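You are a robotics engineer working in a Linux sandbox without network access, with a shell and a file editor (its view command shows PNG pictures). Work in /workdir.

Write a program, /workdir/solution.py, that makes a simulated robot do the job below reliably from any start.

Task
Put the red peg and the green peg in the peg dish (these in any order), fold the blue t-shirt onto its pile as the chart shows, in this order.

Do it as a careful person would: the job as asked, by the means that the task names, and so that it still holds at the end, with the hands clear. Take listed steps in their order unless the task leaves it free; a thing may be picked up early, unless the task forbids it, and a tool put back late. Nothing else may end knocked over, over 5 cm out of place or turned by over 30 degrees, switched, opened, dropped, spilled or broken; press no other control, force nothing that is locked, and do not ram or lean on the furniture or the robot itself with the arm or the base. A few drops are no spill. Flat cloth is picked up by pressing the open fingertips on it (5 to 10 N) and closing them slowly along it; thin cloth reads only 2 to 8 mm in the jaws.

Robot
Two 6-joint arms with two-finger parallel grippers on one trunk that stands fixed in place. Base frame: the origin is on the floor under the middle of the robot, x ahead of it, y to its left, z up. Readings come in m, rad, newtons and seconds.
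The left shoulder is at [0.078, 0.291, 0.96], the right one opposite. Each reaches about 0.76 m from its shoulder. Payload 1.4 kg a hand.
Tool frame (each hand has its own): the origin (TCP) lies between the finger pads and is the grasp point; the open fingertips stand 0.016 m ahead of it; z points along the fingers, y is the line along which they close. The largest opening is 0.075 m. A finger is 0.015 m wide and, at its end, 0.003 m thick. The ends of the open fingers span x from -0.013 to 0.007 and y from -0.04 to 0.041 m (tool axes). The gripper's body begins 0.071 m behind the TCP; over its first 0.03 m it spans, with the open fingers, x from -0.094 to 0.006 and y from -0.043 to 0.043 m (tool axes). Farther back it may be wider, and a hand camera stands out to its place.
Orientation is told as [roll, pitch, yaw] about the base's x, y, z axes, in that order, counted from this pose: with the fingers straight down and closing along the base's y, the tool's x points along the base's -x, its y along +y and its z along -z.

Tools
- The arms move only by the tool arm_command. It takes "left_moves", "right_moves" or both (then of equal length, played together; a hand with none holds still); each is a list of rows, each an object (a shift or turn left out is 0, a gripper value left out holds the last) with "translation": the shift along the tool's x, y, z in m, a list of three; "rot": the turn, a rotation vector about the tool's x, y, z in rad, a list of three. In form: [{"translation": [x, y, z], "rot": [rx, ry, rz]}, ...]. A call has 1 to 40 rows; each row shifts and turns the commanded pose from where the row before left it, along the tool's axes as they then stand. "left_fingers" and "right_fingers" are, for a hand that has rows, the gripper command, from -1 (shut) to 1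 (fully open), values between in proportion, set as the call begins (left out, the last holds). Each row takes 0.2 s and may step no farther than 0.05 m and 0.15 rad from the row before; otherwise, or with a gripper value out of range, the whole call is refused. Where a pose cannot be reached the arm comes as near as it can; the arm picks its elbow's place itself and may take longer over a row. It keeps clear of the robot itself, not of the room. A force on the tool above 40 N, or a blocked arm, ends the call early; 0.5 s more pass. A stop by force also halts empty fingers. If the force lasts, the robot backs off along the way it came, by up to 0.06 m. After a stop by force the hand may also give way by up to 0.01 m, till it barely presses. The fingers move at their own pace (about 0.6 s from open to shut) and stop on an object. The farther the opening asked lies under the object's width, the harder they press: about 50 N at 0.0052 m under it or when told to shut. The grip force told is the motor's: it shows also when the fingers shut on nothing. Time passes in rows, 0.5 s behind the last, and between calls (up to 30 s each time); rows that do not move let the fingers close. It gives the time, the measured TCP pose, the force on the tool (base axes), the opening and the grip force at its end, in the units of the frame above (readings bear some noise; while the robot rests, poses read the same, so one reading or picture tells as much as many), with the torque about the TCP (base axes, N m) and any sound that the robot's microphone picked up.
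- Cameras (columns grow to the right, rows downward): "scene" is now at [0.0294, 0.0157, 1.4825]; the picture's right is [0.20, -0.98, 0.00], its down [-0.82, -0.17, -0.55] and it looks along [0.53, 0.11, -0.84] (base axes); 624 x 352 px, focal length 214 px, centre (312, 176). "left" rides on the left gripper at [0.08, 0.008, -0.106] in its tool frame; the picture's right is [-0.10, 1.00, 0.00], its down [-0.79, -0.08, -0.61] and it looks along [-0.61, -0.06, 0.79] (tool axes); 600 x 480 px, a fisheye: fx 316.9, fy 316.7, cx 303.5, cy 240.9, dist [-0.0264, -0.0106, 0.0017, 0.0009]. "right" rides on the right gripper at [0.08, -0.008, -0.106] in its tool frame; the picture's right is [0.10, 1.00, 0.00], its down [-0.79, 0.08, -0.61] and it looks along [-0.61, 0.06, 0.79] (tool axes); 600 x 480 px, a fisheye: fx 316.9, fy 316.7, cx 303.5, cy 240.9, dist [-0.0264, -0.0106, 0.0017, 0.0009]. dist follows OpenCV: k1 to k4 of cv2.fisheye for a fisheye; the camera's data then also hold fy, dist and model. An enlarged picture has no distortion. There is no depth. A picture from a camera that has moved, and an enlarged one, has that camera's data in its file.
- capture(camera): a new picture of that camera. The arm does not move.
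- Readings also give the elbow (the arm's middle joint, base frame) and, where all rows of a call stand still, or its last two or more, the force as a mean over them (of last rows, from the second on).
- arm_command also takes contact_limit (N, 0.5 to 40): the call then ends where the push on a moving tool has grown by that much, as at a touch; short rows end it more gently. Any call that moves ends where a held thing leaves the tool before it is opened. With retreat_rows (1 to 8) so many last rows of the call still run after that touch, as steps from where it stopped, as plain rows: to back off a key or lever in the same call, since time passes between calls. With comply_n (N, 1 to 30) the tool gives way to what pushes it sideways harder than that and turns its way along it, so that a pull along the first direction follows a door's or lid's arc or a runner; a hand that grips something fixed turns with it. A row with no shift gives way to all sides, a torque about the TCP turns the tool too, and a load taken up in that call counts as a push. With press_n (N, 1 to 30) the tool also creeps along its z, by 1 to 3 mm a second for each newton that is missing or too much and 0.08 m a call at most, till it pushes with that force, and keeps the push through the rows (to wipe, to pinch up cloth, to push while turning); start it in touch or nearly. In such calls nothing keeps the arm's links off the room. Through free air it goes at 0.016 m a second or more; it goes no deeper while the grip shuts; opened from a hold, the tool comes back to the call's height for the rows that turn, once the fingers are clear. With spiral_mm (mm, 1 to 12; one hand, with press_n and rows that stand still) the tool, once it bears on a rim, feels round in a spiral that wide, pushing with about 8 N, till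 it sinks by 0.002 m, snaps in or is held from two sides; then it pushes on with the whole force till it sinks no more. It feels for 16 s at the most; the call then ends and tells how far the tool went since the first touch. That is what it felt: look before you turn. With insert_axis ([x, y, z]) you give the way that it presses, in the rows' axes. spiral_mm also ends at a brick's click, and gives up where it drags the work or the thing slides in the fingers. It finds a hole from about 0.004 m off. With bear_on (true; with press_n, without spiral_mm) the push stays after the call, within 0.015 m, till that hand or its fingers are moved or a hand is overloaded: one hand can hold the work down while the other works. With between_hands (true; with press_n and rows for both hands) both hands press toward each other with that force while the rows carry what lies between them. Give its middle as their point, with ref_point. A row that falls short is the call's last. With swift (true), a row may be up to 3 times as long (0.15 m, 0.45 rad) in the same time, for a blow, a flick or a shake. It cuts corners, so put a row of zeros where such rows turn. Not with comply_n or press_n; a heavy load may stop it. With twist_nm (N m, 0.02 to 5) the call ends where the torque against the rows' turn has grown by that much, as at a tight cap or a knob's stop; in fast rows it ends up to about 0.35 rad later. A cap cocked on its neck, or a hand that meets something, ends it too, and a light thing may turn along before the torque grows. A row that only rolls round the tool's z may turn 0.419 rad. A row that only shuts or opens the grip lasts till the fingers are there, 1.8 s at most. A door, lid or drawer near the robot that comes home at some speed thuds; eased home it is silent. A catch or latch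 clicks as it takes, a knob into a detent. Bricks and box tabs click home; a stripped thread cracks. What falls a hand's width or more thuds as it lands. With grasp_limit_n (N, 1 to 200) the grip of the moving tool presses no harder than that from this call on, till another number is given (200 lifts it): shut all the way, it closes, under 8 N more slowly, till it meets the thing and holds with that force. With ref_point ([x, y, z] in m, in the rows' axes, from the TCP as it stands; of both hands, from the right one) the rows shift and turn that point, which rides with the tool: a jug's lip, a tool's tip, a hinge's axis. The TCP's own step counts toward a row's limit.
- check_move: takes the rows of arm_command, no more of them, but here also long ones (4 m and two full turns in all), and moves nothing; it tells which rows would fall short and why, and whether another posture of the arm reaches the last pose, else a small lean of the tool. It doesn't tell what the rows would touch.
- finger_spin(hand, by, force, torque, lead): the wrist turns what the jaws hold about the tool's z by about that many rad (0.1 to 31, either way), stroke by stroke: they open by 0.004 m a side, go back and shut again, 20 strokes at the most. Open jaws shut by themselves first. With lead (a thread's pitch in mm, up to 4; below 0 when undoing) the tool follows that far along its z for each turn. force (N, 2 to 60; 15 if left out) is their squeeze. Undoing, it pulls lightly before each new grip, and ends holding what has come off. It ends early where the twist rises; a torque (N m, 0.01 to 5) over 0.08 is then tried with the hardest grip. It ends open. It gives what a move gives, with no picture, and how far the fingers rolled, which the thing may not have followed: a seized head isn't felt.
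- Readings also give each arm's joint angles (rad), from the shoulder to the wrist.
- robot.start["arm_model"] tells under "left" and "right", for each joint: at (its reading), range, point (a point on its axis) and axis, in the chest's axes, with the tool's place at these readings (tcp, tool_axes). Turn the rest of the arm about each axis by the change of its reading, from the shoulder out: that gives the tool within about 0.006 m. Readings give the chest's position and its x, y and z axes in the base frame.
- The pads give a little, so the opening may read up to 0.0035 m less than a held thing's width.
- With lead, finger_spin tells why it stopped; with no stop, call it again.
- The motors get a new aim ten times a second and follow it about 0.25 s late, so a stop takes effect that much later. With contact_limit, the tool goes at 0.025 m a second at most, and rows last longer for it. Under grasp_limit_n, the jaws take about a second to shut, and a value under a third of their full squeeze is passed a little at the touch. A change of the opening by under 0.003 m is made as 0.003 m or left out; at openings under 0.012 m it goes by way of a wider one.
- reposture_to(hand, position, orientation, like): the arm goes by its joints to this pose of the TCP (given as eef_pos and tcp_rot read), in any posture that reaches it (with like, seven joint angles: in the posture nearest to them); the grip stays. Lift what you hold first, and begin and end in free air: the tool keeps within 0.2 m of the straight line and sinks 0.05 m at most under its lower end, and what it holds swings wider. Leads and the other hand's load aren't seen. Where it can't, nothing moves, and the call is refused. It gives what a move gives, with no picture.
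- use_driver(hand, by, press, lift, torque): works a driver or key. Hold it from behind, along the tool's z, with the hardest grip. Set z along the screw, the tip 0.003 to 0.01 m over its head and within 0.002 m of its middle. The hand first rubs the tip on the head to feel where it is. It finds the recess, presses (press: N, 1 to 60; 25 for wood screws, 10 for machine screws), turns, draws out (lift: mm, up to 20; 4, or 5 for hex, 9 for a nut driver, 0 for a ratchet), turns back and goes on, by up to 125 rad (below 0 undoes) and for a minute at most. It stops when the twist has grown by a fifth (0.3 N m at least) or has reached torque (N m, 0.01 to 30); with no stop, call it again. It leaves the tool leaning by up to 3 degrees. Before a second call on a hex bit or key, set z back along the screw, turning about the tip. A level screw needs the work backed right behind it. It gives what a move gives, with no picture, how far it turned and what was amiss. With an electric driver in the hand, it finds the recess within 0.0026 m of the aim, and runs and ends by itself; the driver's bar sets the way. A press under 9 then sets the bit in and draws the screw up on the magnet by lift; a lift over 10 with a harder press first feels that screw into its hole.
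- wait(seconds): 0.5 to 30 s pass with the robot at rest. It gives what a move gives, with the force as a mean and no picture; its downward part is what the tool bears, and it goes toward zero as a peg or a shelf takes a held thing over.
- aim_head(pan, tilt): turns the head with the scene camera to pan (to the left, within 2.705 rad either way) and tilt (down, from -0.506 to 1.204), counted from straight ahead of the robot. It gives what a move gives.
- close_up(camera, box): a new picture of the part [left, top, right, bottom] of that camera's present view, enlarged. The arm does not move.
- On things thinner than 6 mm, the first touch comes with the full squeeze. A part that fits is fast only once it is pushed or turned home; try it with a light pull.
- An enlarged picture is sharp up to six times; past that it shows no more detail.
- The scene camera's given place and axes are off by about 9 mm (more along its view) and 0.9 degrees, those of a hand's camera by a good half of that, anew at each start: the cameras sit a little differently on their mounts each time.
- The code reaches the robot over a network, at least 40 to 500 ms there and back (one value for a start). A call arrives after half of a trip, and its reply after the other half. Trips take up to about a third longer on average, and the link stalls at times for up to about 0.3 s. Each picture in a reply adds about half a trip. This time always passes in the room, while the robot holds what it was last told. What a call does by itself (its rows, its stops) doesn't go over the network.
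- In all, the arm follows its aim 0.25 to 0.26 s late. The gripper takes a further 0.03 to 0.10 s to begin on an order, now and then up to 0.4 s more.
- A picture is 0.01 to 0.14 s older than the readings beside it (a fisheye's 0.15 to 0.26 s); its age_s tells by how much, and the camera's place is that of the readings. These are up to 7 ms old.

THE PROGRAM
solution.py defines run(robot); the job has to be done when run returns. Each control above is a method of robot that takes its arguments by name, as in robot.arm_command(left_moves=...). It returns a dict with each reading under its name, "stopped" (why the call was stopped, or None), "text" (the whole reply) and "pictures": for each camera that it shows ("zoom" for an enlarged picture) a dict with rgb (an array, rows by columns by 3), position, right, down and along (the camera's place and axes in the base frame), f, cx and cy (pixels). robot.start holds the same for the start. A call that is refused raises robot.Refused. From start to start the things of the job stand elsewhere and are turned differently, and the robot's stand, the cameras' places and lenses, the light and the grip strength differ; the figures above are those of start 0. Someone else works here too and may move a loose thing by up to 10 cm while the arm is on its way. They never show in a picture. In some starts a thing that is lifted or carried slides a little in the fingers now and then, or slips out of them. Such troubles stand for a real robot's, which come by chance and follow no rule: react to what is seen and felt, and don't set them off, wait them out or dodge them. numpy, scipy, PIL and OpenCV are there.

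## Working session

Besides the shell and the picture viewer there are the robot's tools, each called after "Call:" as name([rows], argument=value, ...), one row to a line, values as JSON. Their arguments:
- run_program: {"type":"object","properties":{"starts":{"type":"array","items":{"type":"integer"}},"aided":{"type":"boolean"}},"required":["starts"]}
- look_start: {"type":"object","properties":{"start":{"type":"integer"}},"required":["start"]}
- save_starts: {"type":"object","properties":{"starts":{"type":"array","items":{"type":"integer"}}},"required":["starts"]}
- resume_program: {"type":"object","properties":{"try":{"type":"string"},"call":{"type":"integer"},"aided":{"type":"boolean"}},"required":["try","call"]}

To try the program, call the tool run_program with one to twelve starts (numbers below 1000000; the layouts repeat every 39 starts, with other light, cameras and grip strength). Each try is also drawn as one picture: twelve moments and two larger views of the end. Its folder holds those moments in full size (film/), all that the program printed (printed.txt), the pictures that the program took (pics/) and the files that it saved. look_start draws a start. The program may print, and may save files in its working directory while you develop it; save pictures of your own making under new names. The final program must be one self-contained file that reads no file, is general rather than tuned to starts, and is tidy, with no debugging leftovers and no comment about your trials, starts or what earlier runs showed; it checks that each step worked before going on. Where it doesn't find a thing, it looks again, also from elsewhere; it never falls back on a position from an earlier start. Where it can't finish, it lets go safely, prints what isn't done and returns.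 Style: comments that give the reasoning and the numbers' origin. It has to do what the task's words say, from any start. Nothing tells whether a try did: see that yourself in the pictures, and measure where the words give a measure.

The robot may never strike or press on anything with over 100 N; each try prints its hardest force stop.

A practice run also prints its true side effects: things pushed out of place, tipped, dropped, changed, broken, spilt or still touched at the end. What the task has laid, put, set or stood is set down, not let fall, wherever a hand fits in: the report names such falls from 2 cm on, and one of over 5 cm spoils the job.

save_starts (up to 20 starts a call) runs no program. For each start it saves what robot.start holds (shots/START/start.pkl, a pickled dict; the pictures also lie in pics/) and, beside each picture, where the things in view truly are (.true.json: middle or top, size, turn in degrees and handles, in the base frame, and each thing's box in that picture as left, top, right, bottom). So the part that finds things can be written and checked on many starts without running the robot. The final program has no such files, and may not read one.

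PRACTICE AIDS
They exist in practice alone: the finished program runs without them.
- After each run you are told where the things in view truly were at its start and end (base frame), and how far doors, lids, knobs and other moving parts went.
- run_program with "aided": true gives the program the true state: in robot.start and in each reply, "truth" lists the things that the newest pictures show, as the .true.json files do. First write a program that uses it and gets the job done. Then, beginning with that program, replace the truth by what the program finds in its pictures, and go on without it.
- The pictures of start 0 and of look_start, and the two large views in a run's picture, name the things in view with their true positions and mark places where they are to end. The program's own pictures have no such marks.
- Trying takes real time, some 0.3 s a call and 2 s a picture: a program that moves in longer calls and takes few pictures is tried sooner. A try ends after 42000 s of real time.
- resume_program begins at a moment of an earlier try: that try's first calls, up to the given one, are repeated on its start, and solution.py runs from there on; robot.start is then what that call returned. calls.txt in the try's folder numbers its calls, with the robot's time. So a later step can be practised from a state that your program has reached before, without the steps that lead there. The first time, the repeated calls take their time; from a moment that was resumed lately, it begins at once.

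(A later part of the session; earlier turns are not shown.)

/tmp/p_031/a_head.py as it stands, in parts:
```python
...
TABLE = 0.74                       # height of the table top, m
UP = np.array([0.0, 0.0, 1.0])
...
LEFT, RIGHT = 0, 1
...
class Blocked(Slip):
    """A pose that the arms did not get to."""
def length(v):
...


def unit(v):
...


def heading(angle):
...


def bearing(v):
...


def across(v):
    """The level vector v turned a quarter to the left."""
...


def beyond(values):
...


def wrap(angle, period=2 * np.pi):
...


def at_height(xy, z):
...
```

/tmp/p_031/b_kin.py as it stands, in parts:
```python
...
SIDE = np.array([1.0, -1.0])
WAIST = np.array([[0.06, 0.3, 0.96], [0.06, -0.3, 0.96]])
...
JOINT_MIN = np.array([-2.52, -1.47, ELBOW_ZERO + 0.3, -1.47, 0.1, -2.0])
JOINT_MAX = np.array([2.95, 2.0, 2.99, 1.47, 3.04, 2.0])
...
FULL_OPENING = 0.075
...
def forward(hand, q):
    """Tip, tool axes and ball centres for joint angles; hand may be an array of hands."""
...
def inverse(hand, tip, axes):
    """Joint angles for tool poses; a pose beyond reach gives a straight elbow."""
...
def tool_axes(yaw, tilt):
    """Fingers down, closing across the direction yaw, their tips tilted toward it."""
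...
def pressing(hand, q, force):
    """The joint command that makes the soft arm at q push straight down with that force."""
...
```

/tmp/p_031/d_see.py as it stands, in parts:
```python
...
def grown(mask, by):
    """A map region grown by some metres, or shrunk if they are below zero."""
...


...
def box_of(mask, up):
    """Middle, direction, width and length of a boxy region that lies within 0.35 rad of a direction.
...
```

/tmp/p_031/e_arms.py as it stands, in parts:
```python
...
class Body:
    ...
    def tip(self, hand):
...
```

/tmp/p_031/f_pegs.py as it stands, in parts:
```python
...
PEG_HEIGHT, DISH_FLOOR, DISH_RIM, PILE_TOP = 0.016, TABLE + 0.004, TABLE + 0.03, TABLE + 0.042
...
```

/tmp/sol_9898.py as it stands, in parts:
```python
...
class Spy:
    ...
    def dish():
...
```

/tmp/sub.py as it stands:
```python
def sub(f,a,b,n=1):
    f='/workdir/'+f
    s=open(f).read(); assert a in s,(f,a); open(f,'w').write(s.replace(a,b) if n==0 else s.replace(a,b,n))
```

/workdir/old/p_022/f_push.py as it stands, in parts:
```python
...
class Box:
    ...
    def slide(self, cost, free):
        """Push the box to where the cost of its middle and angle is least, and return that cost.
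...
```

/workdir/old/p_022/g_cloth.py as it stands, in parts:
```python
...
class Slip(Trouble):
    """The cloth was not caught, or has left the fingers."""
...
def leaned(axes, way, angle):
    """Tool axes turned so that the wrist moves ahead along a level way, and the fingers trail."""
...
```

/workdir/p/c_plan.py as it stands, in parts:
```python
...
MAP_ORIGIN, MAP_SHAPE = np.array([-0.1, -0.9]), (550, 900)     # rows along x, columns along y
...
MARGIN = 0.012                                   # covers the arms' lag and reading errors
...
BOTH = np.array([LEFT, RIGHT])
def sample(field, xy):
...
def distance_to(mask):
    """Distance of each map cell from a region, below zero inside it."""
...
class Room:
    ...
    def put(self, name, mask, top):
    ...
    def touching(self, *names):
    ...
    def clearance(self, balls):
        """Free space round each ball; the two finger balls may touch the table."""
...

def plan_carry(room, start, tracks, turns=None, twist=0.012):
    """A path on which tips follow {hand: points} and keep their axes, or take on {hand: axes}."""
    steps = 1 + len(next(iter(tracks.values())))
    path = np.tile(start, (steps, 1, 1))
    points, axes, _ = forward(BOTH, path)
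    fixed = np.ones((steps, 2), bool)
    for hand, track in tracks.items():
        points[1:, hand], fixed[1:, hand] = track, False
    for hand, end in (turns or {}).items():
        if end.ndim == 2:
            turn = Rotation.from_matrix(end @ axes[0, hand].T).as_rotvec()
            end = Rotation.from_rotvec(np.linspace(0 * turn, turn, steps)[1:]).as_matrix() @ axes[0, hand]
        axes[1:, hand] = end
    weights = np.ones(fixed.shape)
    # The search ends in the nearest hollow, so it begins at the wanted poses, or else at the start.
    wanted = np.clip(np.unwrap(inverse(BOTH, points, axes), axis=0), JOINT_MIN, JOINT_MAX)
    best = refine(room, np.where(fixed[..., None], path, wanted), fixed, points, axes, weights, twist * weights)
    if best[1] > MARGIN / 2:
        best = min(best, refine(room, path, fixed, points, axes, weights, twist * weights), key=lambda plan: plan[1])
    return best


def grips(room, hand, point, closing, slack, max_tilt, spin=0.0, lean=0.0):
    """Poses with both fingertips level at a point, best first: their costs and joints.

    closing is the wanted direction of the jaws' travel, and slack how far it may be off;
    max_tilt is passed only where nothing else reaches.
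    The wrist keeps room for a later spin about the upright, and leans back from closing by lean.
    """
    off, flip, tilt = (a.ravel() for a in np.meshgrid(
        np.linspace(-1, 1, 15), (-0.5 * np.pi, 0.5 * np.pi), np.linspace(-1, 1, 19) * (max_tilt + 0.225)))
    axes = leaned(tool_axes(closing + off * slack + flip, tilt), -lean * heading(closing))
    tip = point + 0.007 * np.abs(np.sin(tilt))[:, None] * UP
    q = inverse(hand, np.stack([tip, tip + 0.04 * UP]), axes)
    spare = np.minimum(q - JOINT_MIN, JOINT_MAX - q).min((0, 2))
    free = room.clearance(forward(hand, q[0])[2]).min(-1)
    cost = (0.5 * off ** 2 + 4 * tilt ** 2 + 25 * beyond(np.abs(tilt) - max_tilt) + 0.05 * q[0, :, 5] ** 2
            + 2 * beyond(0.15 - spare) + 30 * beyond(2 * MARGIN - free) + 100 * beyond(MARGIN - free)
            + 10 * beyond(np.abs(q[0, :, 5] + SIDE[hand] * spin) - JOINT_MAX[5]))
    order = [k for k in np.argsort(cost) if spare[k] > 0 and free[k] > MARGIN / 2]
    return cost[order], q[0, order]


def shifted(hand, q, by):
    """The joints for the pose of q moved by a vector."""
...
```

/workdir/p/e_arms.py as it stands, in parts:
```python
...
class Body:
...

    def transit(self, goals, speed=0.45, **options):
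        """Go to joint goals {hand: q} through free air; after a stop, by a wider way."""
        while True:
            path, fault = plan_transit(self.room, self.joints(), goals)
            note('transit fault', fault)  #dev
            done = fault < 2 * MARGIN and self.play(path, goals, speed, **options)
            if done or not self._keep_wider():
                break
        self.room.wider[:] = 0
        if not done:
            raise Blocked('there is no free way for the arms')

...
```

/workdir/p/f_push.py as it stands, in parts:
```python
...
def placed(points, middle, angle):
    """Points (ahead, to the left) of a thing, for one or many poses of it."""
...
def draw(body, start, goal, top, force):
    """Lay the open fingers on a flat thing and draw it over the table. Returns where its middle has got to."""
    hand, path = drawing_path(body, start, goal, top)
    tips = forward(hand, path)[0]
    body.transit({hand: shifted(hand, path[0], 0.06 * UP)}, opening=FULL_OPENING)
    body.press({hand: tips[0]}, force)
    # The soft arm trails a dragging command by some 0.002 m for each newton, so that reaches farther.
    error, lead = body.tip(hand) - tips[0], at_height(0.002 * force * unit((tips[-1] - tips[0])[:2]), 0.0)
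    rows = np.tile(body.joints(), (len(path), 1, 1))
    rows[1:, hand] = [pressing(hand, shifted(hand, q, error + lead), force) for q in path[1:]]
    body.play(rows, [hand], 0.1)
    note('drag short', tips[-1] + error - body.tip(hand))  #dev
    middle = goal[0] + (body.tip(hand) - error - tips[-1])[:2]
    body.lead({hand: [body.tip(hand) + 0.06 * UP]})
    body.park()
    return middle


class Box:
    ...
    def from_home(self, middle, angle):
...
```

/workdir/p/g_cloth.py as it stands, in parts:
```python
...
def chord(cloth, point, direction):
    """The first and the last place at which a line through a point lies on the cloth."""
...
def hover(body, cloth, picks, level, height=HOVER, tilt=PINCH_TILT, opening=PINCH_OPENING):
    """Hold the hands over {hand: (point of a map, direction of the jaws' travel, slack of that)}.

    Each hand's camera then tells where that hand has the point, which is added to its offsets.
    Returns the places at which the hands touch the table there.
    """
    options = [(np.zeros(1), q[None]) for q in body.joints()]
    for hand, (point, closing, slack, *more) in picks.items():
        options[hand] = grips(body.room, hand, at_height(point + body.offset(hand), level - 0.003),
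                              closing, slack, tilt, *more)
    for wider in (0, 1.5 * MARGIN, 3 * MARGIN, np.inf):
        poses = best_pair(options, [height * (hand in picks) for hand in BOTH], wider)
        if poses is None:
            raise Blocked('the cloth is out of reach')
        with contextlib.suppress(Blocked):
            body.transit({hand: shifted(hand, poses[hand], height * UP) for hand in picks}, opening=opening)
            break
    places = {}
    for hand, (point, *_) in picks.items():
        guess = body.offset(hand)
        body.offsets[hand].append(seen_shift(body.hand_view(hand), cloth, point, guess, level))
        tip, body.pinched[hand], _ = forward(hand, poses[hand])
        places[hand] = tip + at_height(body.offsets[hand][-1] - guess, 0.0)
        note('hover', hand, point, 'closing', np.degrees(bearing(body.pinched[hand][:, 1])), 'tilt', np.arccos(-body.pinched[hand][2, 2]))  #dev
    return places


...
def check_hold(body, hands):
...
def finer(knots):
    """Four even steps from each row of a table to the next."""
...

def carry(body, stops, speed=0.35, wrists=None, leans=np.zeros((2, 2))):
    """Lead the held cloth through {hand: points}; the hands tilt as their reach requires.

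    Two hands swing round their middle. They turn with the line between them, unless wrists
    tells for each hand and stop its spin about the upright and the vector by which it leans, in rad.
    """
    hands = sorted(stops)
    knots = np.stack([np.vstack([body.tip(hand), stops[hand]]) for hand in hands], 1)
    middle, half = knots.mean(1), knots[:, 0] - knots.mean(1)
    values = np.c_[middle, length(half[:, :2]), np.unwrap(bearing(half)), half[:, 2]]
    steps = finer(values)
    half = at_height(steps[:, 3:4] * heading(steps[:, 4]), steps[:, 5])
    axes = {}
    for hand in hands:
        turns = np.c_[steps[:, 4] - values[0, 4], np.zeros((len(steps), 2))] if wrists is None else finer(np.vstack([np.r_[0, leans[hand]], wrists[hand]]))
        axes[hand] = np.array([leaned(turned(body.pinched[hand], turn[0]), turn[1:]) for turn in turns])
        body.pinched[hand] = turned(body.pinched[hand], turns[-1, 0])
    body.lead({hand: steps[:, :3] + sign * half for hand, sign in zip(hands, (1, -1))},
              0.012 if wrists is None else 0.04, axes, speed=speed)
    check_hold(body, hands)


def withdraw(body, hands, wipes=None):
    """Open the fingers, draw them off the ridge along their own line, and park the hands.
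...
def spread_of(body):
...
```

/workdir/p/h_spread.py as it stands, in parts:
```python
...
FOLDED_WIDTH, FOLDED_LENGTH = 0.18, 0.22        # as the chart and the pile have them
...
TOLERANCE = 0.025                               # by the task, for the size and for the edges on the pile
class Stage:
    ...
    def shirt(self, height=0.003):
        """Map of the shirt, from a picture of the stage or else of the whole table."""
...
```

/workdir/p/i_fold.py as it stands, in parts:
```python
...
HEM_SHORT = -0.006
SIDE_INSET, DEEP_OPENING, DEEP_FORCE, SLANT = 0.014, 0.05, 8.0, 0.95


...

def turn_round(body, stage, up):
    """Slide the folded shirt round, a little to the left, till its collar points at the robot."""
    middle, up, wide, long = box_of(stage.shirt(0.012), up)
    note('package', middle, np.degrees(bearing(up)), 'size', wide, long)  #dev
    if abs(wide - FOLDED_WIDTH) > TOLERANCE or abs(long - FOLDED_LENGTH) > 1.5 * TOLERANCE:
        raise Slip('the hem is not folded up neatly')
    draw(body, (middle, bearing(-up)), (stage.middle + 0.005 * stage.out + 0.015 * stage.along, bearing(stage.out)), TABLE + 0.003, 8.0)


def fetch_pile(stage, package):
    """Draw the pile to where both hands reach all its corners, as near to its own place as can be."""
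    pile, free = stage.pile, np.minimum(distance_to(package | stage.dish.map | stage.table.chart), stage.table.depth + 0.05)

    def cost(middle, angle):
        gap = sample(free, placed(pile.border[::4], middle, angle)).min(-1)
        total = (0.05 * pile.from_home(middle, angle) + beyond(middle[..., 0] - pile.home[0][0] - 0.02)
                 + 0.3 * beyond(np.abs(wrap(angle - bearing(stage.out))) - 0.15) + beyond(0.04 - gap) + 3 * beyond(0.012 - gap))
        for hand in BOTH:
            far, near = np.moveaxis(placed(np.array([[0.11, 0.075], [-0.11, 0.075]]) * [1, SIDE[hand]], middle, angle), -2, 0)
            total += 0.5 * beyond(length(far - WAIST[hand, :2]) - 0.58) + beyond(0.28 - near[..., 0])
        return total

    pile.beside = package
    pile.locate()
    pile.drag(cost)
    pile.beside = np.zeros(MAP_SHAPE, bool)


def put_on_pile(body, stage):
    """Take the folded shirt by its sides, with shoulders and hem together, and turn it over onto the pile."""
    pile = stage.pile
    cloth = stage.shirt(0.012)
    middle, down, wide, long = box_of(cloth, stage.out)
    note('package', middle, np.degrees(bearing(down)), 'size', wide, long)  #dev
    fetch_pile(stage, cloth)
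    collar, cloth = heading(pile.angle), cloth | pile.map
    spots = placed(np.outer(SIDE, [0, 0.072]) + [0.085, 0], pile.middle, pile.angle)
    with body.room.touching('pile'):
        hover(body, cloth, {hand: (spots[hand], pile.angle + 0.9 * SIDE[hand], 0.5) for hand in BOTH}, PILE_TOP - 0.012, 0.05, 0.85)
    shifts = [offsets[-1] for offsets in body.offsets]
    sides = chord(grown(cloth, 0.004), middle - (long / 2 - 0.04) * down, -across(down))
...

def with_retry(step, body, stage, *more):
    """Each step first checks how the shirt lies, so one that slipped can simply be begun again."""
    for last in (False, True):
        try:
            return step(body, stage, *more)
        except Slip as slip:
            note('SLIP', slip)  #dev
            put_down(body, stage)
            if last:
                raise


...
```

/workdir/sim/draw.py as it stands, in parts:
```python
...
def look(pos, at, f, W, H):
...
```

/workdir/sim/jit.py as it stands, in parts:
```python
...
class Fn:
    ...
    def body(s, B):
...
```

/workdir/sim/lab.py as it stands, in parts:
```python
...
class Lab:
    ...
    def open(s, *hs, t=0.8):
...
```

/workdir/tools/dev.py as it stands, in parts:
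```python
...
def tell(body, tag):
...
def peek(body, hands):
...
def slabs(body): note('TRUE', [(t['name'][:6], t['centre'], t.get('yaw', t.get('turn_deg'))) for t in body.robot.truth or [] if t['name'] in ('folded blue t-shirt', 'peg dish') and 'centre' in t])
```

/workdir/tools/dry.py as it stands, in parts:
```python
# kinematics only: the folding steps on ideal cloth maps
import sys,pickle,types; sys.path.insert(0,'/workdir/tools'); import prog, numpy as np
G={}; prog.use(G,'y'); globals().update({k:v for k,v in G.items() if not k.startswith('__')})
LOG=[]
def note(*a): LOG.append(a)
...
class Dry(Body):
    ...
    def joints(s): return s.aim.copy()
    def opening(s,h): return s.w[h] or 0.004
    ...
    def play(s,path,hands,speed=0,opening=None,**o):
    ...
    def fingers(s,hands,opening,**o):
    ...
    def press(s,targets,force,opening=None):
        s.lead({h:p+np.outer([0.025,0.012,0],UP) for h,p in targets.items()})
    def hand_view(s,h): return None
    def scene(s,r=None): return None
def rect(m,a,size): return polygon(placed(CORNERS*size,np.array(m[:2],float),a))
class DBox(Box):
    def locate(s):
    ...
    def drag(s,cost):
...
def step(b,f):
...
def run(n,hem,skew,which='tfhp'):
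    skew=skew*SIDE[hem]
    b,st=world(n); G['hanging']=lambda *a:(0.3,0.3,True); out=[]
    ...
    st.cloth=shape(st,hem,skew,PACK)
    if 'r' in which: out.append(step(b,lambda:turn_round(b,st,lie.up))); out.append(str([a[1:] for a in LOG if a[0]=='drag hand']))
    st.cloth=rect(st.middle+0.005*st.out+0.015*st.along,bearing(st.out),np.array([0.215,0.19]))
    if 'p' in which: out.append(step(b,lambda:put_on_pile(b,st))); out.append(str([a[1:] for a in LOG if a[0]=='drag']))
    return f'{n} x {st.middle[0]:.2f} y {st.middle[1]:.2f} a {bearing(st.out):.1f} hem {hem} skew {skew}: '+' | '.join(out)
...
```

```bash
cd /workdir && cp -r p /tmp/p_F2 && cat > /tmp/ed.py <<'EOF'
import re
from sub import sub
s=open('p/i_fold.py').read()
a=s.index('def turn_round'); b=s.index('def with_retry')
new='''def turn_round(body, stage, up):
    """Slide the folded shirt round till its collar points at the robot and the hands get at its sides."""
    goal = stage.middle + 0.03 * stage.along
    goal += stage.out * min(0.45 - goal @ stage.out, sample(distance_to(stage.table.chart), goal) - 0.165)
    for tries in range(3):
        middle, up, wide, long = box_of(stage.shirt(0.012), up)
        note('package', middle, np.degrees(bearing(up)), 'size', wide, long, 'goal', goal)  #dev
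        if abs(wide - FOLDED_WIDTH) > TOLERANCE or abs(long - FOLDED_LENGTH) > 1.5 * TOLERANCE:
            raise Slip('the hem is not folded up neatly')
        if tries == 2 or length(middle - goal) < 0.025 and up @ stage.out < -0.985:
            return
        draw(body, (middle, bearing(-up)), (goal, bearing(stage.out)), TABLE + 0.008, 8.0)
        up = -stage.out


def fetch_pile(stage, package):
    """Draw the pile to where both hands reach its sides, as near to its own place as can be."""
    pile, free = stage.pile, np.minimum(distance_to(package | stage.dish.map | stage.table.chart), stage.table.depth + 0.07)

    def cost(middle, angle):
        gap = sample(free, placed(pile.border[::4], middle, angle)).min(-1)
        wrists = placed(np.outer(SIDE, [0, 0.225]) + [0.095, 0], middle, angle)
        return (0.05 * pile.from_home(middle, angle) + 0.3 * beyond(np.abs(wrap(angle - bearing(stage.out))) - 0.05)
                + beyond(0.075 - gap) + 3 * beyond(0.03 - gap) + beyond(0.38 - middle[..., 0])
                + beyond(length(wrists - WAIST[:, :2]) - 0.51).sum(-1)
                + beyond(0.11 - sample(distance_to(stage.table.chart), wrists)).sum(-1))

    pile.beside = package
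    pile.locate()
    pile.drag(cost)
    pile.beside = np.zeros(MAP_SHAPE, bool)


def from_side(hand, way, slant, lean, roll):
    """Tool axes for a hand at its side of something that lies along a way.

    The fingers point inward, by slant also along that way, and lean from the upright. Unless
    they are rolled, one lies under the other, and the camera is on the side toward the way.
    """
    slant, lean, roll = (a[..., None] for a in np.broadcast_arrays(slant, lean, roll))
    inward = at_height(heading(way + SIDE[hand] * (slant[..., 0] - np.pi / 2)), 0.0)
    z, level = np.sin(lean) * inward - np.cos(lean) * UP, SIDE[hand] * np.cross(UP, inward)
    x = np.cos(roll) * level - SIDE[hand] * np.sin(roll) * np.cross(z, level)
    return np.stack([x, np.cross(z, x), z], -1)


def scoop(body, edges, way):
    """Slide one finger of each hand under a side of the folded shirt, and shut the jaws on all its layers.

    The fingers lie as flat as they can, and rolled so far back that they can turn it over.
    Returns their slant, lean and roll.
    """
    shapes = np.array(list(itertools.product(np.linspace(0.1, 0.8, 8), np.linspace(0.7, 1.1, 9), np.linspace(0, 0.5, 6))))
    paths, chosen = {}, []
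    for hand in BOTH:
        axes = from_side(hand, way, *shapes.T)
        inward = axes[:, :2, 2] / (axes[:, :2, 2] @ across(heading(way)) * -SIDE[hand])[:, None]
        lower = at_height(edges[hand] + body.offset(hand) + np.array([-0.025, 0.012])[:, None, None] * inward, TABLE + 0.002)
        q = inverse(hand, lower + SCOOP_OPENING / 2 * axes[..., 1] * np.sign(axes[:, 2:, 1]), axes)
        spare = np.minimum(q - JOINT_MIN, JOINT_MAX - q).min((0, 2))
        free = body.room.clearance(forward(hand, q)[2]).min((0, 2))
        cost = (shapes - [0.1, 1.05, 0]) ** 2 @ [1, 4, 3] + 4 * beyond(0.06 - spare) + 30 * beyond(2 * MARGIN - free)
        best = np.argmin(np.where((spare > 0) & (free > MARGIN / 2), cost, np.inf))
        note('scoop', hand, shapes[best], 'spare', spare[best], 'free', free[best], 'cost', cost[best])  #dev
        if spare[best] < 0 or free[best] < MARGIN / 2:
            raise Blocked('the sides of the folded shirt are out of reach')
        paths[hand] = q[:, best]
        chosen.append(shapes[best])
    body.transit({hand: shifted(hand, path[0], 0.06 * UP) for hand, path in paths.items()}, opening=SCOOP_OPENING)
    peek(body, BOTH)  #dev
    body.slide(paths, 4.0, 0.05)
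    peek(body, BOTH)  #dev
    body.fingers(BOTH, 0.0)
    peek(body, BOTH); note('scoop reads', body.opening(LEFT), body.opening(RIGHT)); look(body, 'scooped')  #dev
    check_hold(body, BOTH)
    return chosen


def put_on_pile(body, stage):
    """Take the folded shirt by its sides, with shoulders and hem together, and turn it over onto the pile."""
    pile, cloth = stage.pile, stage.shirt(0.012)
    middle, down, wide, long = box_of(cloth, stage.out)
    fetch_pile(stage, cloth)
    edges = chord(grown(cloth, 0.004), middle - (long / 2 - 0.05) * down, -across(down)) - np.outer(SIDE, 0.004 * across(down))
    shapes = scoop(body, edges, bearing(down))
    start, offset = (body.tip(LEFT) + body.tip(RIGHT))[:2] / 2, (body.offset(LEFT) + body.offset(RIGHT)) / 2
    hung = long / 2 + (middle + offset - start) @ down
    spread, collar = spread_of(body) + 0.025, heading(pile.angle)
    end = pile.middle + offset + (hung - long / 2) * collar
    # Each stop is the place between the hands, their height, and how far the shirt has turned over.
    stops = np.array([[*start, body.tip(LEFT)[2], 0.0],
                      [*start + 0.005 * down, TABLE + 0.07, 0.15],
                      [*start + 0.02 * down, TABLE + hung - 0.02, 0.36],
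                      [*start + 0.02 * down, PILE_TOP + hung + 0.03, 0.5],
                      [*end - (hung + 0.015) * collar, PILE_TOP + hung + 0.03, 0.5],
                      [*end - (hung + 0.015) * collar, PILE_TOP + hung + 0.008, 0.5],
                      [*end - (hung - 0.01) * collar, PILE_TOP + hung - 0.012, 0.56],
                      [*end - (0.45 * hung + 0.008) * collar, PILE_TOP + 0.7 * hung, 0.72],
                      [*end - (0.12 * hung + 0.006) * collar, PILE_TOP + 0.35 * hung, 0.88],
                      [*end, PILE_TOP + 0.024, 0.97]])
    later = np.arange(len(stops)) > 3
    stops = finer(np.c_[stops, bearing(down) + wrap(pile.angle - bearing(down)) * later])
    tracks = {hand: at_height(stops[:, :2] + SIDE[hand] * spread / 2 * across(heading(stops[:, 4])), stops[:, 2]) for hand in BOTH}
    axes = {hand: from_side(hand, stops[:, 4], slant * (1 - stops[:, 3]), lean + (1.1 - lean) * stops[:, 3], roll + (np.pi - roll) * stops[:, 3])
            for hand, (slant, lean, roll) in enumerate(shapes)}
    note('hung', hung, 'spread', spread, 'end', end)  #dev
    with body.room.touching('pile'):
        for part in (slice(0, 16), slice(16, None)):
            body.lead({hand: track[part] for hand, track in tracks.items()}, 0.04, {hand: a[part] for hand, a in axes.items()}, speed=0.2)
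            look(body, 'package'); peek(body, BOTH)  #dev
            check_hold(body, BOTH)
        withdraw(body, BOTH, 0.06 * np.outer(SIDE, across(collar)))
    pile.top = PILE_TOP + 0.025
    body.room.put('pile', pile.map, pile.top)
    body.scene(pile.middle + 0.17 * heading(np.arange(8) * np.pi / 4)); tell(body, 'ON PILE'); note('pile was', pile.middle, np.degrees(pile.angle)); slabs(body)  #dev


'''
s=s[:a]+new+s[b:]
s=s.replace("SIDE_INSET, DEEP_OPENING, DEEP_FORCE, SLANT = 0.014, 0.05, 8.0, 0.95\n","SCOOP_OPENING = 0.06    # the upper finger passes over the folded shirt, which is up to 0.045 m high\n")
open('p/i_fold.py','w').write(s)
sub('p/f_push.py','''    tips = forward(hand, path)[0]
    body.transit({hand: shifted(hand, path[0], 0.06 * UP)}, opening=FULL_OPENING)
    body.press({hand: tips[0]}, force)
    # The soft arm trails a dragging command by some 0.002 m for each newton, so that reaches farther.
    error, lead = body.tip(hand) - tips[0], at_height(0.002 * force * unit((tips[-1] - tips[0])[:2]), 0.0)
    rows = np.tile(body.joints(), (len(path), 1, 1))
    rows[1:, hand] = [pressing(hand, shifted(hand, q, error + lead), force) for q in path[1:]]
    body.play(rows, [hand], 0.1)
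    note('drag short', tips[-1] + error - body.tip(hand))  #dev
    middle = goal[0] + (body.tip(hand) - error - tips[-1])[:2]
''','''    body.transit({hand: shifted(hand, path[0], 0.06 * UP)}, opening=FULL_OPENING)
    middle = goal[0] - body.slide({hand: path}, force, 0.1)[hand][:2]
''',1)
sub('p/e_arms.py','''    def transit(self''','''    def slide(self, paths, force, speed):
        """Press the tips down where {hand: joint path} begins, and keep that push along it.

        The soft arm trails a dragging command by some 0.002 m for each newton, so that reaches
        farther. Returns by how much each hand has fallen short of its way.
        """
        tips = {hand: forward(hand, path)[0] for hand, path in paths.items()}
        self.press({hand: track[0] for hand, track in tips.items()}, force)
        rows, ends = np.tile(self.joints(), (len(next(iter(tips.values()))), 1, 1)), {}
        for hand, track in tips.items():
            error, way = self.tip(hand) - track[0], track[-1] - track[0]
            ends[hand] = self.tip(hand) + way
            rows[1:, hand] = [pressing(hand, shifted(hand, q, error + 0.002 * force * unit(way)), force) for q in paths[hand][1:]]
        self.play(rows, paths, speed)
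        note('slide short', {hand: end - self.tip(hand) for hand, end in ends.items()})  #dev
        return {hand: end - self.tip(hand) for hand, end in ends.items()}

    def transit(self''',1)
sub('p/g_cloth.py',"wrists=None, leans=np.zeros((2, 2))):","wrists=None):",1)
sub('p/g_cloth.py',"np.vstack([np.r_[0, leans[hand]], wrists[hand]])","np.vstack([np.zeros(3), wrists[hand]])",1)
sub('p/g_cloth.py',"for hand, (point, closing, slack, *more) in picks.items():","for hand, (point, closing, slack) in picks.items():",1)
sub('p/g_cloth.py',"closing, slack, tilt, *more)","closing, slack, tilt)",1)
sub('p/c_plan.py',"spin=0.0, lean=0.0):","spin=0.0):",1)
sub('p/c_plan.py',"about the upright, and leans back from closing by lean.","about the upright.",1)
sub('p/c_plan.py',"leaned(tool_axes(closing + off * slack + flip, tilt), -lean * heading(closing))","tool_axes(closing + off * slack + flip, tilt)",1)
sub('tools/dry.py',"""    if 'r' in which: out.append(step(b,lambda:turn_round(b,st,lie.up))); out.append(str([a[1:] for a in LOG if a[0]=='drag hand']))
    st.cloth=rect(st.middle+0.005*st.out+0.015*st.along,bearing(st.out),np.array([0.215,0.19]))
    if 'p' in which: out.append(step(b,lambda:put_on_pile(b,st))); out.append(str([a[1:] for a in LOG if a[0]=='drag']))""",
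"""    def drawn(body,start,goal,*a):
        r=draw(body,start,goal,*a); st.cloth=rect(goal[0],goal[1],np.array([0.215,0.19])); return r
    G['draw']=drawn
    if 'r' in which: out.append(step(b,lambda:turn_round(b,st,lie.up))); out.append(str([np.round(a[-1],2).tolist() for a in LOG if a[0] in('drag hand','package')][:2]))
    if 'p' in which: out.append(step(b,lambda:put_on_pile(b,st))); out.append(str([np.round(np.hstack([x for x in a[1:] if not isinstance(x,str)]),2).tolist() for a in LOG if a[0] in('drag','scoop')]))
    run.last=b""",1)
sub('tools/dry.py',"    def hand_view(s,h)","""    def slide(s,paths,*a):
        for h,p in paths.items(): s.aim[h]=p[-1]
        return {h:np.zeros(3) for h in paths}
    def hand_view(s,h)""",1)
EOF
PYTHONPATH=/tmp python /tmp/ed.py && python tools/dry.py rp "(0.07,)" 25 3 32 7 14 11 2>&1 | cut -c1-400
```

```text
25 x 0.38 y -0.01 a -0.0 hem 0 skew 0.07: . . . gap  min 352 [] | [[0.45, 0.02], 0.06] | . . . . . gap  min 98 [] | [[0.38, -0.24, 1.27, 0.02], [0.0, 0.4, 1.05, 0.2, 0.05, 0.02, 0.34], [1.0, 0.5, 0.8, 0.1, 0.07, 0.01, 0.84]]
25 x 0.38 y -0.01 a -0.0 hem 1 skew -0.07: . . . gap  min 331 [] | [[0.45, 0.02], 0.03] | . . . . . gap  min 98 [] | [[0.38, -0.24, 1.27, 0.02], [0.0, 0.4, 1.05, 0.2, 0.05, 0.02, 0.34], [1.0, 0.5, 0.8, 0.1, 0.07, 0.01, 0.84]]
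3 x 0.38 y 0.06 a -0.0 hem 0 skew 0.07: . . . gap  min 292 [] | [[0.45, 0.09], 0.09] | . . . . . gap  min 94 [] | [[0.39, -0.22, 2.73, 0.01], [0.0, 0.7, 0.85, 0.2, 0.06, 0.02, 0.66], [1.0, 0.4, 0.9, 0.0, 0.11, 0.02, 0.18]]
3 x 0.38 y 0.06 a -0.0 hem 1 skew -0.07: . . . gap  min 379 [] | [[0.45, 0.09], 0.05] | . . . . . gap  min 94 [] | [[0.39, -0.22, 2.73, 0.01], [0.0, 0.7, 0.85, 0.2, 0.06, 0.02, 0.66], [1.0, 0.4, 0.9, 0.0, 0.11, 0.02, 0.18]]
32 x 0.38 y 0.02 a -0.0 hem 0 skew 0.07: . . . gap  min 277 [] | [[0.45, 0.05], 0.12] | . . . . . gap  min 90 [] | [[0.38, -0.23, 2.0, 0.01], [0.0, 0.5, 1.0, 0.3, 0.09, 0.03, 0.44], [1.0, 0.4, 0.75, 0.1, 0.07, 0.01, 0.76]]
32 x 0.38 y 0.02 a -0.0 hem 1 skew -0.07: . . . gap  min 347 [] | [[0.45, 0.05], 0.04] | . . . . . gap  min 90 [] | [[0.38, -0.23, 2.0, 0.01], [0.0, 0.5, 1.0, 0.3, 0.09, 0.03, 0.44], [1.0, 0.4, 0.75, 0.1, 0.07, 0.01, 0.76]]
7 x 0.44 y 0.00 a -0.0 hem 0 skew 0.07: . . . gap  min 345 [] | [[0.45, 0.03], 0.08] |  gap  min 0 []the sides of the folded shirt are out of reach | [[0.4, -0.19, -0.27, 0.06], [0.0, 0.5, 1.0, 0.2, 0.05, 0.02, 0.39], [1.0, 0.1, 0.7, 0.0, -0.47, -0.01, 3.58]]
7 x 0.44 y 0.00 a -0.0 hem 1 skew -0.07: . . . gap  min 375 [] | [[0.45, 0.03], 0.05] |  gap  min 0 []the sides of the folded shirt are out of reach | [[0.4, -0.19, -0.27, 0.06], [0.0, 0.5, 1.0, 0.2, 0.05, 0.02, 0.39], [1.0, 0.1, 0.7, 0.0, -0.47, -0.01, 3.58]]
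14 x 0.38 y 0.00 a -0.0 hem 0 skew 0.07: . . . gap  min 345 [] | [[0.45, 0.03], 0.07] | . . . . . gap  min 86 [] | [[0.38, -0.23, -0.54, 0.01], [0.0, 0.5, 1.0, 0.2, 0.05, 0.02, 0.39], [1.0, 0.5, 0.8, 0.0, 0.07, 0.01, 0.84]]
14 x 0.38 y 0.00 a -0.0 hem 1 skew -0.07: . . . gap  min 347 [] | [[0.45, 0.03], 0.04] | . . . . . gap  min 86 [] | [[0.38, -0.23, -0.54, 0.01], [0.0, 0.5, 1.0, 0.2, 0.05, 0.02, 0.39], [1.0, 0.5, 0.8, 0.0, 0.07, 0.01, 0.84]]
11 x 0.38 y 0.00 a -0.0 hem 0 skew 0.07: . . . gap  min 345 [] | [[0.45, 0.03], 0.07] | . . . . . gap  min 86 [] | [[0.38, -0.22, -0.19, 0.01], [0.0, 0.5, 1.0, 0.2, 0.05, 0.02, 0.39], [1.0, 0.5, 0.8, 0.0, 0.07, 0.01, 0.84]]
11 x 0.38 y 0.00 a -0.0 hem 1 skew -0.07: . . . gap  min 347 [] | [[0.45, 0.03], 0.04] | . . . . . gap  min 86 [] | [[0.38, -0.22, -0.19, 0.01], [0.0, 0.5, 1.0, 0.2, 0.05, 0.02, 0.39], [1.0, 0.5, 0.8, 0.0, 0.07, 0.01, 0.84]]
```

```bash
cd /workdir && cat > /tmp/fl3.py <<'EOF'
import sys; sys.path.insert(0,'/workdir/tools'); import dry; from dry import *
np.set_printoptions(precision=2,suppress=True,linewidth=200)
pc=G['plan_carry']; W=[]
def spy(room,start,tracks,turns=None,twist=0.012):
    r=pc(room,start,tracks,turns,twist); W.append((tracks,turns,r[0])); return r
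G['plan_carry']=spy
print(dry.run(int(sys.argv[1]),1,0.07,'rp'))
for tracks,turns,path in W:
    if turns is None: continue
    for h in BOTH:
        tip,ax,balls=forward(h,path[1:,h]); err=Rotation.from_matrix(np.swapaxes(turns[h],1,2)@ax).as_rotvec()
        print('hand',h); print(np.c_[path[1:,h],err,1000*length(tip-tracks[h]),tip][1::2])
EOF
PYTHONPATH=/tmp python -c "
from sub import sub
sub('p/i_fold.py','beyond(0.075 - gap) + 3 * beyond(0.03 - gap)','2 * beyond(0.09 - gap)',1)
sub('p/i_fold.py','WAIST[:, :2]) - 0.51)','WAIST[:, :2]) - 0.53)',1)
"; python /tmp/fl3.py 25
```

```text
25 x 0.38 y -0.01 a -0.0 hem 1 skew -0.07: . . . gap  min 331 [] | [[0.45, 0.02], 0.03] | . . . . . gap  min 92 [] | [[0.38, -0.26, 1.27, 0.01], [0.0, 0.4, 1.05, 0.2, 0.05, 0.02, 0.34], [1.0, 0.5, 0.75, 0.1, 0.06, 0.02, 0.75]]
hand 0
[[ 0.29  0.52  2.62 -0.83  0.83 -1.7  -0.    0.   -0.    0.05  0.41  0.1   0.79]
 [ 0.27  0.39  2.56 -0.61  0.78 -1.52  0.01 -0.   -0.01  0.09  0.41  0.1   0.81]
 [ 0.24  0.29  2.44 -0.34  0.73 -1.28  0.   -0.   -0.    0.09  0.42  0.1   0.84]
 [ 0.21  0.24  2.28 -0.09  0.69 -1.05 -0.    0.    0.01  0.11  0.43  0.1   0.87]
 [ 0.19  0.17  2.15  0.13  0.65 -0.88 -0.01 -0.01 -0.    0.09  0.43  0.1   0.92]
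 [ 0.19  0.1   2.05  0.25  0.67 -0.65 -0.07 -0.02  0.01  1.01  0.43  0.1   0.96]
 [ 0.68  0.07  2.09  0.08  0.98 -0.29  0.02  0.04 -0.    0.39  0.34 -0.04  0.96]
 [ 1.1   0.25  1.96 -0.15  1.31 -0.03  0.04 -0.02  0.01  0.97  0.25 -0.18  0.96]]
hand 1
[[ 0.51  0.41  2.42 -0.36  1.15 -1.71 -0.    0.    0.    0.04  0.41 -0.06  0.79]
 [ 0.49  0.34  2.36 -0.23  1.1  -1.52 -0.01 -0.    0.01  0.08  0.42 -0.06  0.81]
 [ 0.44  0.29  2.25 -0.06  1.02 -1.28 -0.   -0.    0.    0.06  0.42 -0.06  0.84]
 [ 0.4   0.27  2.11  0.1   0.94 -1.04 -0.    0.   -0.01  0.1   0.43 -0.06  0.87]
 [ 0.36  0.22  1.98  0.3   0.88 -0.87  0.   -0.01 -0.    0.03  0.43 -0.06  0.92]
 [ 0.33  0.19  1.86  0.44  0.8  -0.75  0.   -0.04 -0.06  1.11  0.43 -0.06  0.96]
 [-0.08 -0.05  2.03  1.02  0.67 -1.31 -0.03  0.02  0.01  0.42  0.34 -0.21  0.96]
 [-0.61 -0.17  2.05  1.47  0.92 -1.88  0.09  0.25  0.06  3.31  0.26 -0.35  0.96]]
hand 0
[[ 1.12  0.27  1.95 -0.14  1.36 -0.02  0.01  0.    0.01  0.27  0.25 -0.18  0.95]
 [ 1.12  0.29  1.97 -0.18  1.35 -0.02  0.01  0.01  0.01  0.41  0.25 -0.18  0.94]
 [ 1.08  0.33  1.97 -0.21  1.31  0.04  0.01  0.    0.01  0.29  0.27 -0.18  0.93]
 [ 1.03  0.38  1.95 -0.23  1.26  0.11  0.01  0.01 -0.    0.28  0.28 -0.18  0.92]
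 [ 0.94  0.48  1.88 -0.25  1.16  0.28 -0.    0.   -0.    0.03  0.31 -0.18  0.9 ]
 [ 0.85  0.6   1.79 -0.26  1.06  0.45 -0.   -0.    0.    0.03  0.34 -0.18  0.89]
 [ 0.78  0.74  1.69 -0.26  0.97  0.62 -0.    0.   -0.    0.02  0.37 -0.18  0.86]
 [ 0.73  0.89  1.57 -0.26  0.91  0.79 -0.   -0.01  0.01  0.15  0.39 -0.18  0.83]
 [ 0.7   0.97  1.49 -0.25  0.87  0.9  -0.   -0.    0.    0.01  0.41 -0.18  0.82]
 [ 0.68  1.04  1.43 -0.24  0.85  0.99 -0.   -0.02  0.01  0.23  0.42 -0.18  0.81]]
hand 1
[[-0.67 -0.13  2.09  1.47  0.87 -2.    0.09  0.17  0.03  2.2   0.26 -0.35  0.95]
 [-0.68 -0.07  2.09  1.47  0.86 -2.    0.06  0.14  0.08  1.52  0.26 -0.35  0.94]
 [-0.67  0.05  2.05  1.47  0.82 -2.    0.04  0.09  0.05  0.8   0.27 -0.35  0.93]
 [-0.66  0.17  2.01  1.47  0.79 -1.99  0.02  0.04  0.02  0.76  0.28 -0.35  0.92]
 [-0.61  0.38  1.85  1.47  0.73 -1.8   0.    0.    0.    0.02  0.31 -0.35  0.9 ]
 [-0.55  0.57  1.68  1.47  0.7  -1.56  0.   -0.   -0.    0.05  0.35 -0.35  0.89]
 [-0.52  0.76  1.51  1.47  0.68 -1.34  0.01 -0.   -0.    0.04  0.37 -0.34  0.86]
 [-0.49  0.94  1.34  1.47  0.65 -1.12  0.02 -0.03 -0.01  0.36  0.4  -0.34  0.83]
 [-0.48  1.03  1.25  1.47  0.65 -0.98  0.03 -0.05 -0.    0.32  0.41 -0.34  0.82]
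 [-0.48  1.12  1.16  1.47  0.63 -0.86  0.03 -0.08 -0.02  0.6   0.42 -0.34  0.81]]
```

```bash
cd /workdir && PYTHONPATH=/tmp python -c "
from sub import sub
sub('p/i_fold.py','2 * beyond(0.09 - gap)','2 * beyond(0.125 - gap)',1)
sub('p/i_fold.py','WAIST[:, :2]) - 0.53)','WAIST[:, :2]) - 0.56)',1)
sub('p/i_fold.py','stage.table.depth + 0.07)','stage.table.depth + 0.125)',1)
sub('p/i_fold.py','distance_to(package | stage.dish.map | stage.table.chart)','distance_to(package | stage.dish.map)',1)
sub('p/i_fold.py','beyond(0.38 - middle[..., 0])','beyond(0.39 - middle[..., 0])',1)
sub('p/i_fold.py','slant * (1 - stops[:, 3]), lean','slant + (0.15 * hand - slant) * stops[:, 3], lean',1)
"; python /tmp/fl3.py 25; python tools/dry.py rp "(0.07,)" 3 32 7 14 4 16 0 2>&1 | cut -c1-400
```

```text
25 x 0.38 y -0.01 a -0.0 hem 1 skew -0.07: . . . gap  min 331 [] | [[0.45, 0.02], 0.03] | . . . . . gap  min 123 [] | [[0.39, -0.3, 1.27, 0.01], [0.0, 0.4, 1.05, 0.2, 0.05, 0.02, 0.34], [1.0, 0.4, 0.95, 0.2, 0.06, 0.02, 0.26]]
hand 0
[[ 0.29  0.52  2.62 -0.84  0.83 -1.7   0.    0.   -0.    0.05  0.41  0.1   0.79]
 [ 0.27  0.39  2.56 -0.61  0.79 -1.52  0.01 -0.01 -0.01  0.09  0.41  0.1   0.81]
 [ 0.24  0.28  2.44 -0.34  0.73 -1.28  0.   -0.   -0.    0.09  0.42  0.1   0.84]
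 [ 0.22  0.24  2.28 -0.09  0.69 -1.05 -0.    0.    0.01  0.11  0.43  0.1   0.87]
 [ 0.2   0.17  2.15  0.14  0.65 -0.88 -0.01 -0.01 -0.    0.08  0.43  0.1   0.92]
 [ 0.19  0.1   2.04  0.27  0.68 -0.65 -0.07 -0.02  0.    1.07  0.43  0.1   0.96]
 [ 0.71  0.12  2.02  0.08  1.01 -0.27  0.02  0.05 -0.    0.43  0.35 -0.06  0.96]
 [ 1.12  0.37  1.81 -0.15  1.34 -0.01  0.03 -0.05  0.01  1.11  0.26 -0.22  0.96]]
hand 1
[[ 0.42  0.48  2.51 -0.64  0.95 -1.68 -0.    0.    0.    0.04  0.41 -0.07  0.79]
 [ 0.4   0.39  2.46 -0.47  0.91 -1.48 -0.01 -0.    0.01  0.08  0.41 -0.07  0.81]
 [ 0.37  0.3   2.35 -0.27  0.87 -1.21 -0.   -0.    0.    0.07  0.42 -0.07  0.84]
 [ 0.34  0.26  2.21 -0.07  0.82 -0.96 -0.    0.   -0.01  0.1   0.43 -0.07  0.87]
 [ 0.32  0.2   2.07  0.15  0.78 -0.78 -0.    0.   -0.    0.05  0.43 -0.07  0.92]
 [ 0.29  0.17  1.92  0.35  0.72 -0.68 -0.03 -0.01 -0.06  1.23  0.43 -0.07  0.96]
 [-0.2  -0.    2.01  1.08  0.58 -1.39 -0.01  0.04  0.02  0.35  0.35 -0.23  0.96]
 [-0.75 -0.07  1.97  1.47  0.91 -1.94  0.18  0.32  0.03  4.33  0.27 -0.39  0.96]]
hand 0
[[ 1.14  0.4   1.78 -0.11  1.38 -0.    0.   -0.    0.    0.11  0.26 -0.22  0.95]
 [ 1.14  0.42  1.79 -0.13  1.37 -0.01  0.01  0.01  0.    0.24  0.26 -0.22  0.94]
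 [ 1.1   0.46  1.78 -0.15  1.34  0.06  0.    0.    0.    0.11  0.28 -0.22  0.93]
 [ 1.06  0.5   1.76 -0.17  1.29  0.13  0.01  0.01 -0.01  0.15  0.29 -0.22  0.92]
 [ 0.97  0.6   1.69 -0.18  1.19  0.3  -0.    0.   -0.    0.04  0.32 -0.22  0.9 ]
 [ 0.89  0.72  1.58 -0.18  1.09  0.47 -0.   -0.    0.    0.03  0.35 -0.22  0.89]
 [ 0.82  0.86  1.47 -0.18  1.01  0.65 -0.    0.   -0.    0.03  0.38 -0.22  0.86]
 [ 0.77  1.    1.35 -0.17  0.94  0.82 -0.   -0.01  0.01  0.16  0.41 -0.22  0.83]
 [ 0.74  1.08  1.26 -0.15  0.9   0.93 -0.   -0.    0.    0.03  0.42 -0.22  0.82]
 [ 0.72  1.16  1.19 -0.15  0.89  1.03 -0.   -0.02  0.01  0.31  0.43 -0.22  0.81]]
hand 1
[[-0.79 -0.03  2.    1.47  0.88 -2.    0.17  0.27  0.04  3.13  0.27 -0.39  0.95]
 [-0.79  0.03  1.99  1.47  0.88 -2.    0.14  0.25  0.08  2.61  0.27 -0.39  0.94]
 [-0.78  0.13  1.96  1.47  0.83 -2.    0.13  0.18  0.04  2.07  0.28 -0.39  0.93]
 [-0.77  0.23  1.91  1.47  0.8  -1.96  0.12  0.13  0.02  1.92  0.29 -0.39  0.92]
 [-0.72  0.43  1.77  1.47  0.72 -1.77  0.1   0.04 -0.01  1.09  0.32 -0.39  0.9 ]
 [-0.67  0.61  1.6   1.47  0.67 -1.53  0.08 -0.01 -0.01  0.8   0.36 -0.39  0.89]
 [-0.63  0.8   1.44  1.47  0.64 -1.3   0.06 -0.03 -0.    0.5   0.38 -0.39  0.86]
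 [-0.6   0.98  1.27  1.47  0.62 -1.07  0.04 -0.06 -0.01  0.52  0.41 -0.39  0.83]
 [-0.59  1.07  1.17  1.47  0.61 -0.92  0.04 -0.07 -0.    0.4   0.42 -0.39  0.82]
 [-0.58  1.16  1.07  1.47  0.6  -0.8   0.03 -0.08 -0.02  0.63  0.43 -0.39  0.81]]
3 x 0.38 y 0.06 a -0.0 hem 0 skew 0.07: . . . gap  min 292 [] | [[0.45, 0.09], 0.09] | . . . . . gap  min 117 [] | [[0.4, -0.29, 2.73, 0.01], [0.0, 0.7, 0.85, 0.2, 0.06, 0.02, 0.66], [1.0, 0.3, 1.1, 0.0, 0.06, 0.02, 0.06]]
3 x 0.38 y 0.06 a -0.0 hem 1 skew -0.07: . . . gap  min 379 [] | [[0.45, 0.09], 0.05] | . . . . . gap  min 117 [] | [[0.4, -0.29, 2.73, 0.01], [0.0, 0.7, 0.85, 0.2, 0.06, 0.02, 0.66], [1.0, 0.3, 1.1, 0.0, 0.06, 0.02, 0.06]]
32 x 0.38 y 0.02 a -0.0 hem 0 skew 0.07: . . . gap  min 277 [] | [[0.45, 0.05], 0.12] | . . . . . gap  min 118 [] | [[0.39, -0.3, 2.0, 0.0], [0.0, 0.5, 1.0, 0.3, 0.09, 0.03, 0.44], [1.0, 0.4, 0.95, 0.1, 0.11, 0.03, 0.16]]
32 x 0.38 y 0.02 a -0.0 hem 1 skew -0.07: . . . gap  min 347 [] | [[0.45, 0.05], 0.04] | . . . . . gap  min 118 [] | [[0.39, -0.3, 2.0, 0.0], [0.0, 0.5, 1.0, 0.3, 0.09, 0.03, 0.44], [1.0, 0.4, 0.95, 0.1, 0.11, 0.03, 0.16]]
7 x 0.44 y 0.00 a -0.0 hem 0 skew 0.07: . . . gap  min 345 [] | [[0.45, 0.03], 0.08] | . . . . . gap  min 92 [] | [[0.43, -0.27, -0.27, 0.04], [0.0, 0.5, 1.0, 0.2, 0.05, 0.02, 0.39], [1.0, 0.5, 0.85, 0.0, 0.07, 0.02, 0.32]]
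7 x 0.44 y 0.00 a -0.0 hem 1 skew -0.07: . . . gap  min 375 [] | [[0.45, 0.03], 0.05] | . . . . . gap  min 92 [] | [[0.43, -0.27, -0.27, 0.04], [0.0, 0.5, 1.0, 0.2, 0.05, 0.02, 0.39], [1.0, 0.5, 0.85, 0.0, 0.07, 0.02, 0.32]]
14 x 0.38 y 0.00 a -0.0 hem 0 skew 0.07: . . . gap  min 345 [] | [[0.45, 0.03], 0.07] | . . . . . gap  min 92 [] | [[0.39, -0.28, -0.54, 0.0], [0.0, 0.5, 1.0, 0.2, 0.05, 0.02, 0.39], [1.0, 0.5, 0.85, 0.0, 0.07, 0.03, 0.32]]
14 x 0.38 y 0.00 a -0.0 hem 1 skew -0.07: . . . gap  min 347 [] | [[0.45, 0.03], 0.04] | . . . . . gap  min 92 [] | [[0.39, -0.28, -0.54, 0.0], [0.0, 0.5, 1.0, 0.2, 0.05, 0.02, 0.39], [1.0, 0.5, 0.85, 0.0, 0.07, 0.03, 0.32]]
4 x 0.39 y 0.00 a -0.0 hem 0 skew 0.07: . . . gap  min 345 [] | [[0.45, 0.03], 0.07] | . . . . . gap  min 112 [] | [[0.39, -0.29, 0.46, 0.01], [0.0, 0.5, 1.0, 0.2, 0.05, 0.02, 0.39], [1.0, 0.4, 0.95, 0.1, 0.07, 0.02, 0.21]]
4 x 0.39 y 0.00 a -0.0 hem 1 skew -0.07: . . . gap  min 353 [] | [[0.45, 0.03], 0.04] | . . . . . gap  min 112 [] | [[0.39, -0.29, 0.46, 0.01], [0.0, 0.5, 1.0, 0.2, 0.05, 0.02, 0.39], [1.0, 0.4, 0.95, 0.1, 0.07, 0.02, 0.21]]
16 x 0.38 y 0.05 a -0.0 hem 0 skew 0.07: . . . gap  min 298 [] | [[0.45, 0.08], 0.12] | . . . . . gap  min 125 [] | [[0.39, -0.28, 0.0, 0.01], [0.0, 0.6, 0.95, 0.3, 0.09, 0.02, 0.56], [1.0, 0.3, 1.05, 0.1, 0.1, 0.03, 0.07]]
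16 x 0.38 y 0.05 a -0.0 hem 1 skew -0.07: . . . gap  min 371 [] | [[0.45, 0.08], 0.05] | . . . . . gap  min 125 [] | [[0.39, -0.28, 0.0, 0.01], [0.0, 0.6, 0.95, 0.3, 0.09, 0.02, 0.56], [1.0, 0.3, 1.05, 0.1, 0.1, 0.03, 0.07]]
0 x 0.47 y 0.00 a -0.0 hem 0 skew 0.07: . . . gap  min 345 [] | [[0.45, 0.03], 0.08] | . . . . . gap  min 112 [] | [[0.48, -0.27, 2.0, 0.07], [0.0, 0.5, 1.0, 0.2, 0.05, 0.02, 0.39], [1.0, 0.4, 0.95, 0.1, 0.07, 0.03, 0.16]]
0 x 0.47 y 0.00 a -0.0 hem 1 skew -0.07: . . . gap  min 375 [] | [[0.45, 0.03], 0.06] | . . . . . gap  min 112 [] | [[0.48, -0.27, 2.0, 0.07], [0.0, 0.5, 1.0, 0.2, 0.05, 0.02, 0.39], [1.0, 0.4, 0.95, 0.1, 0.07, 0.03, 0.16]]
```

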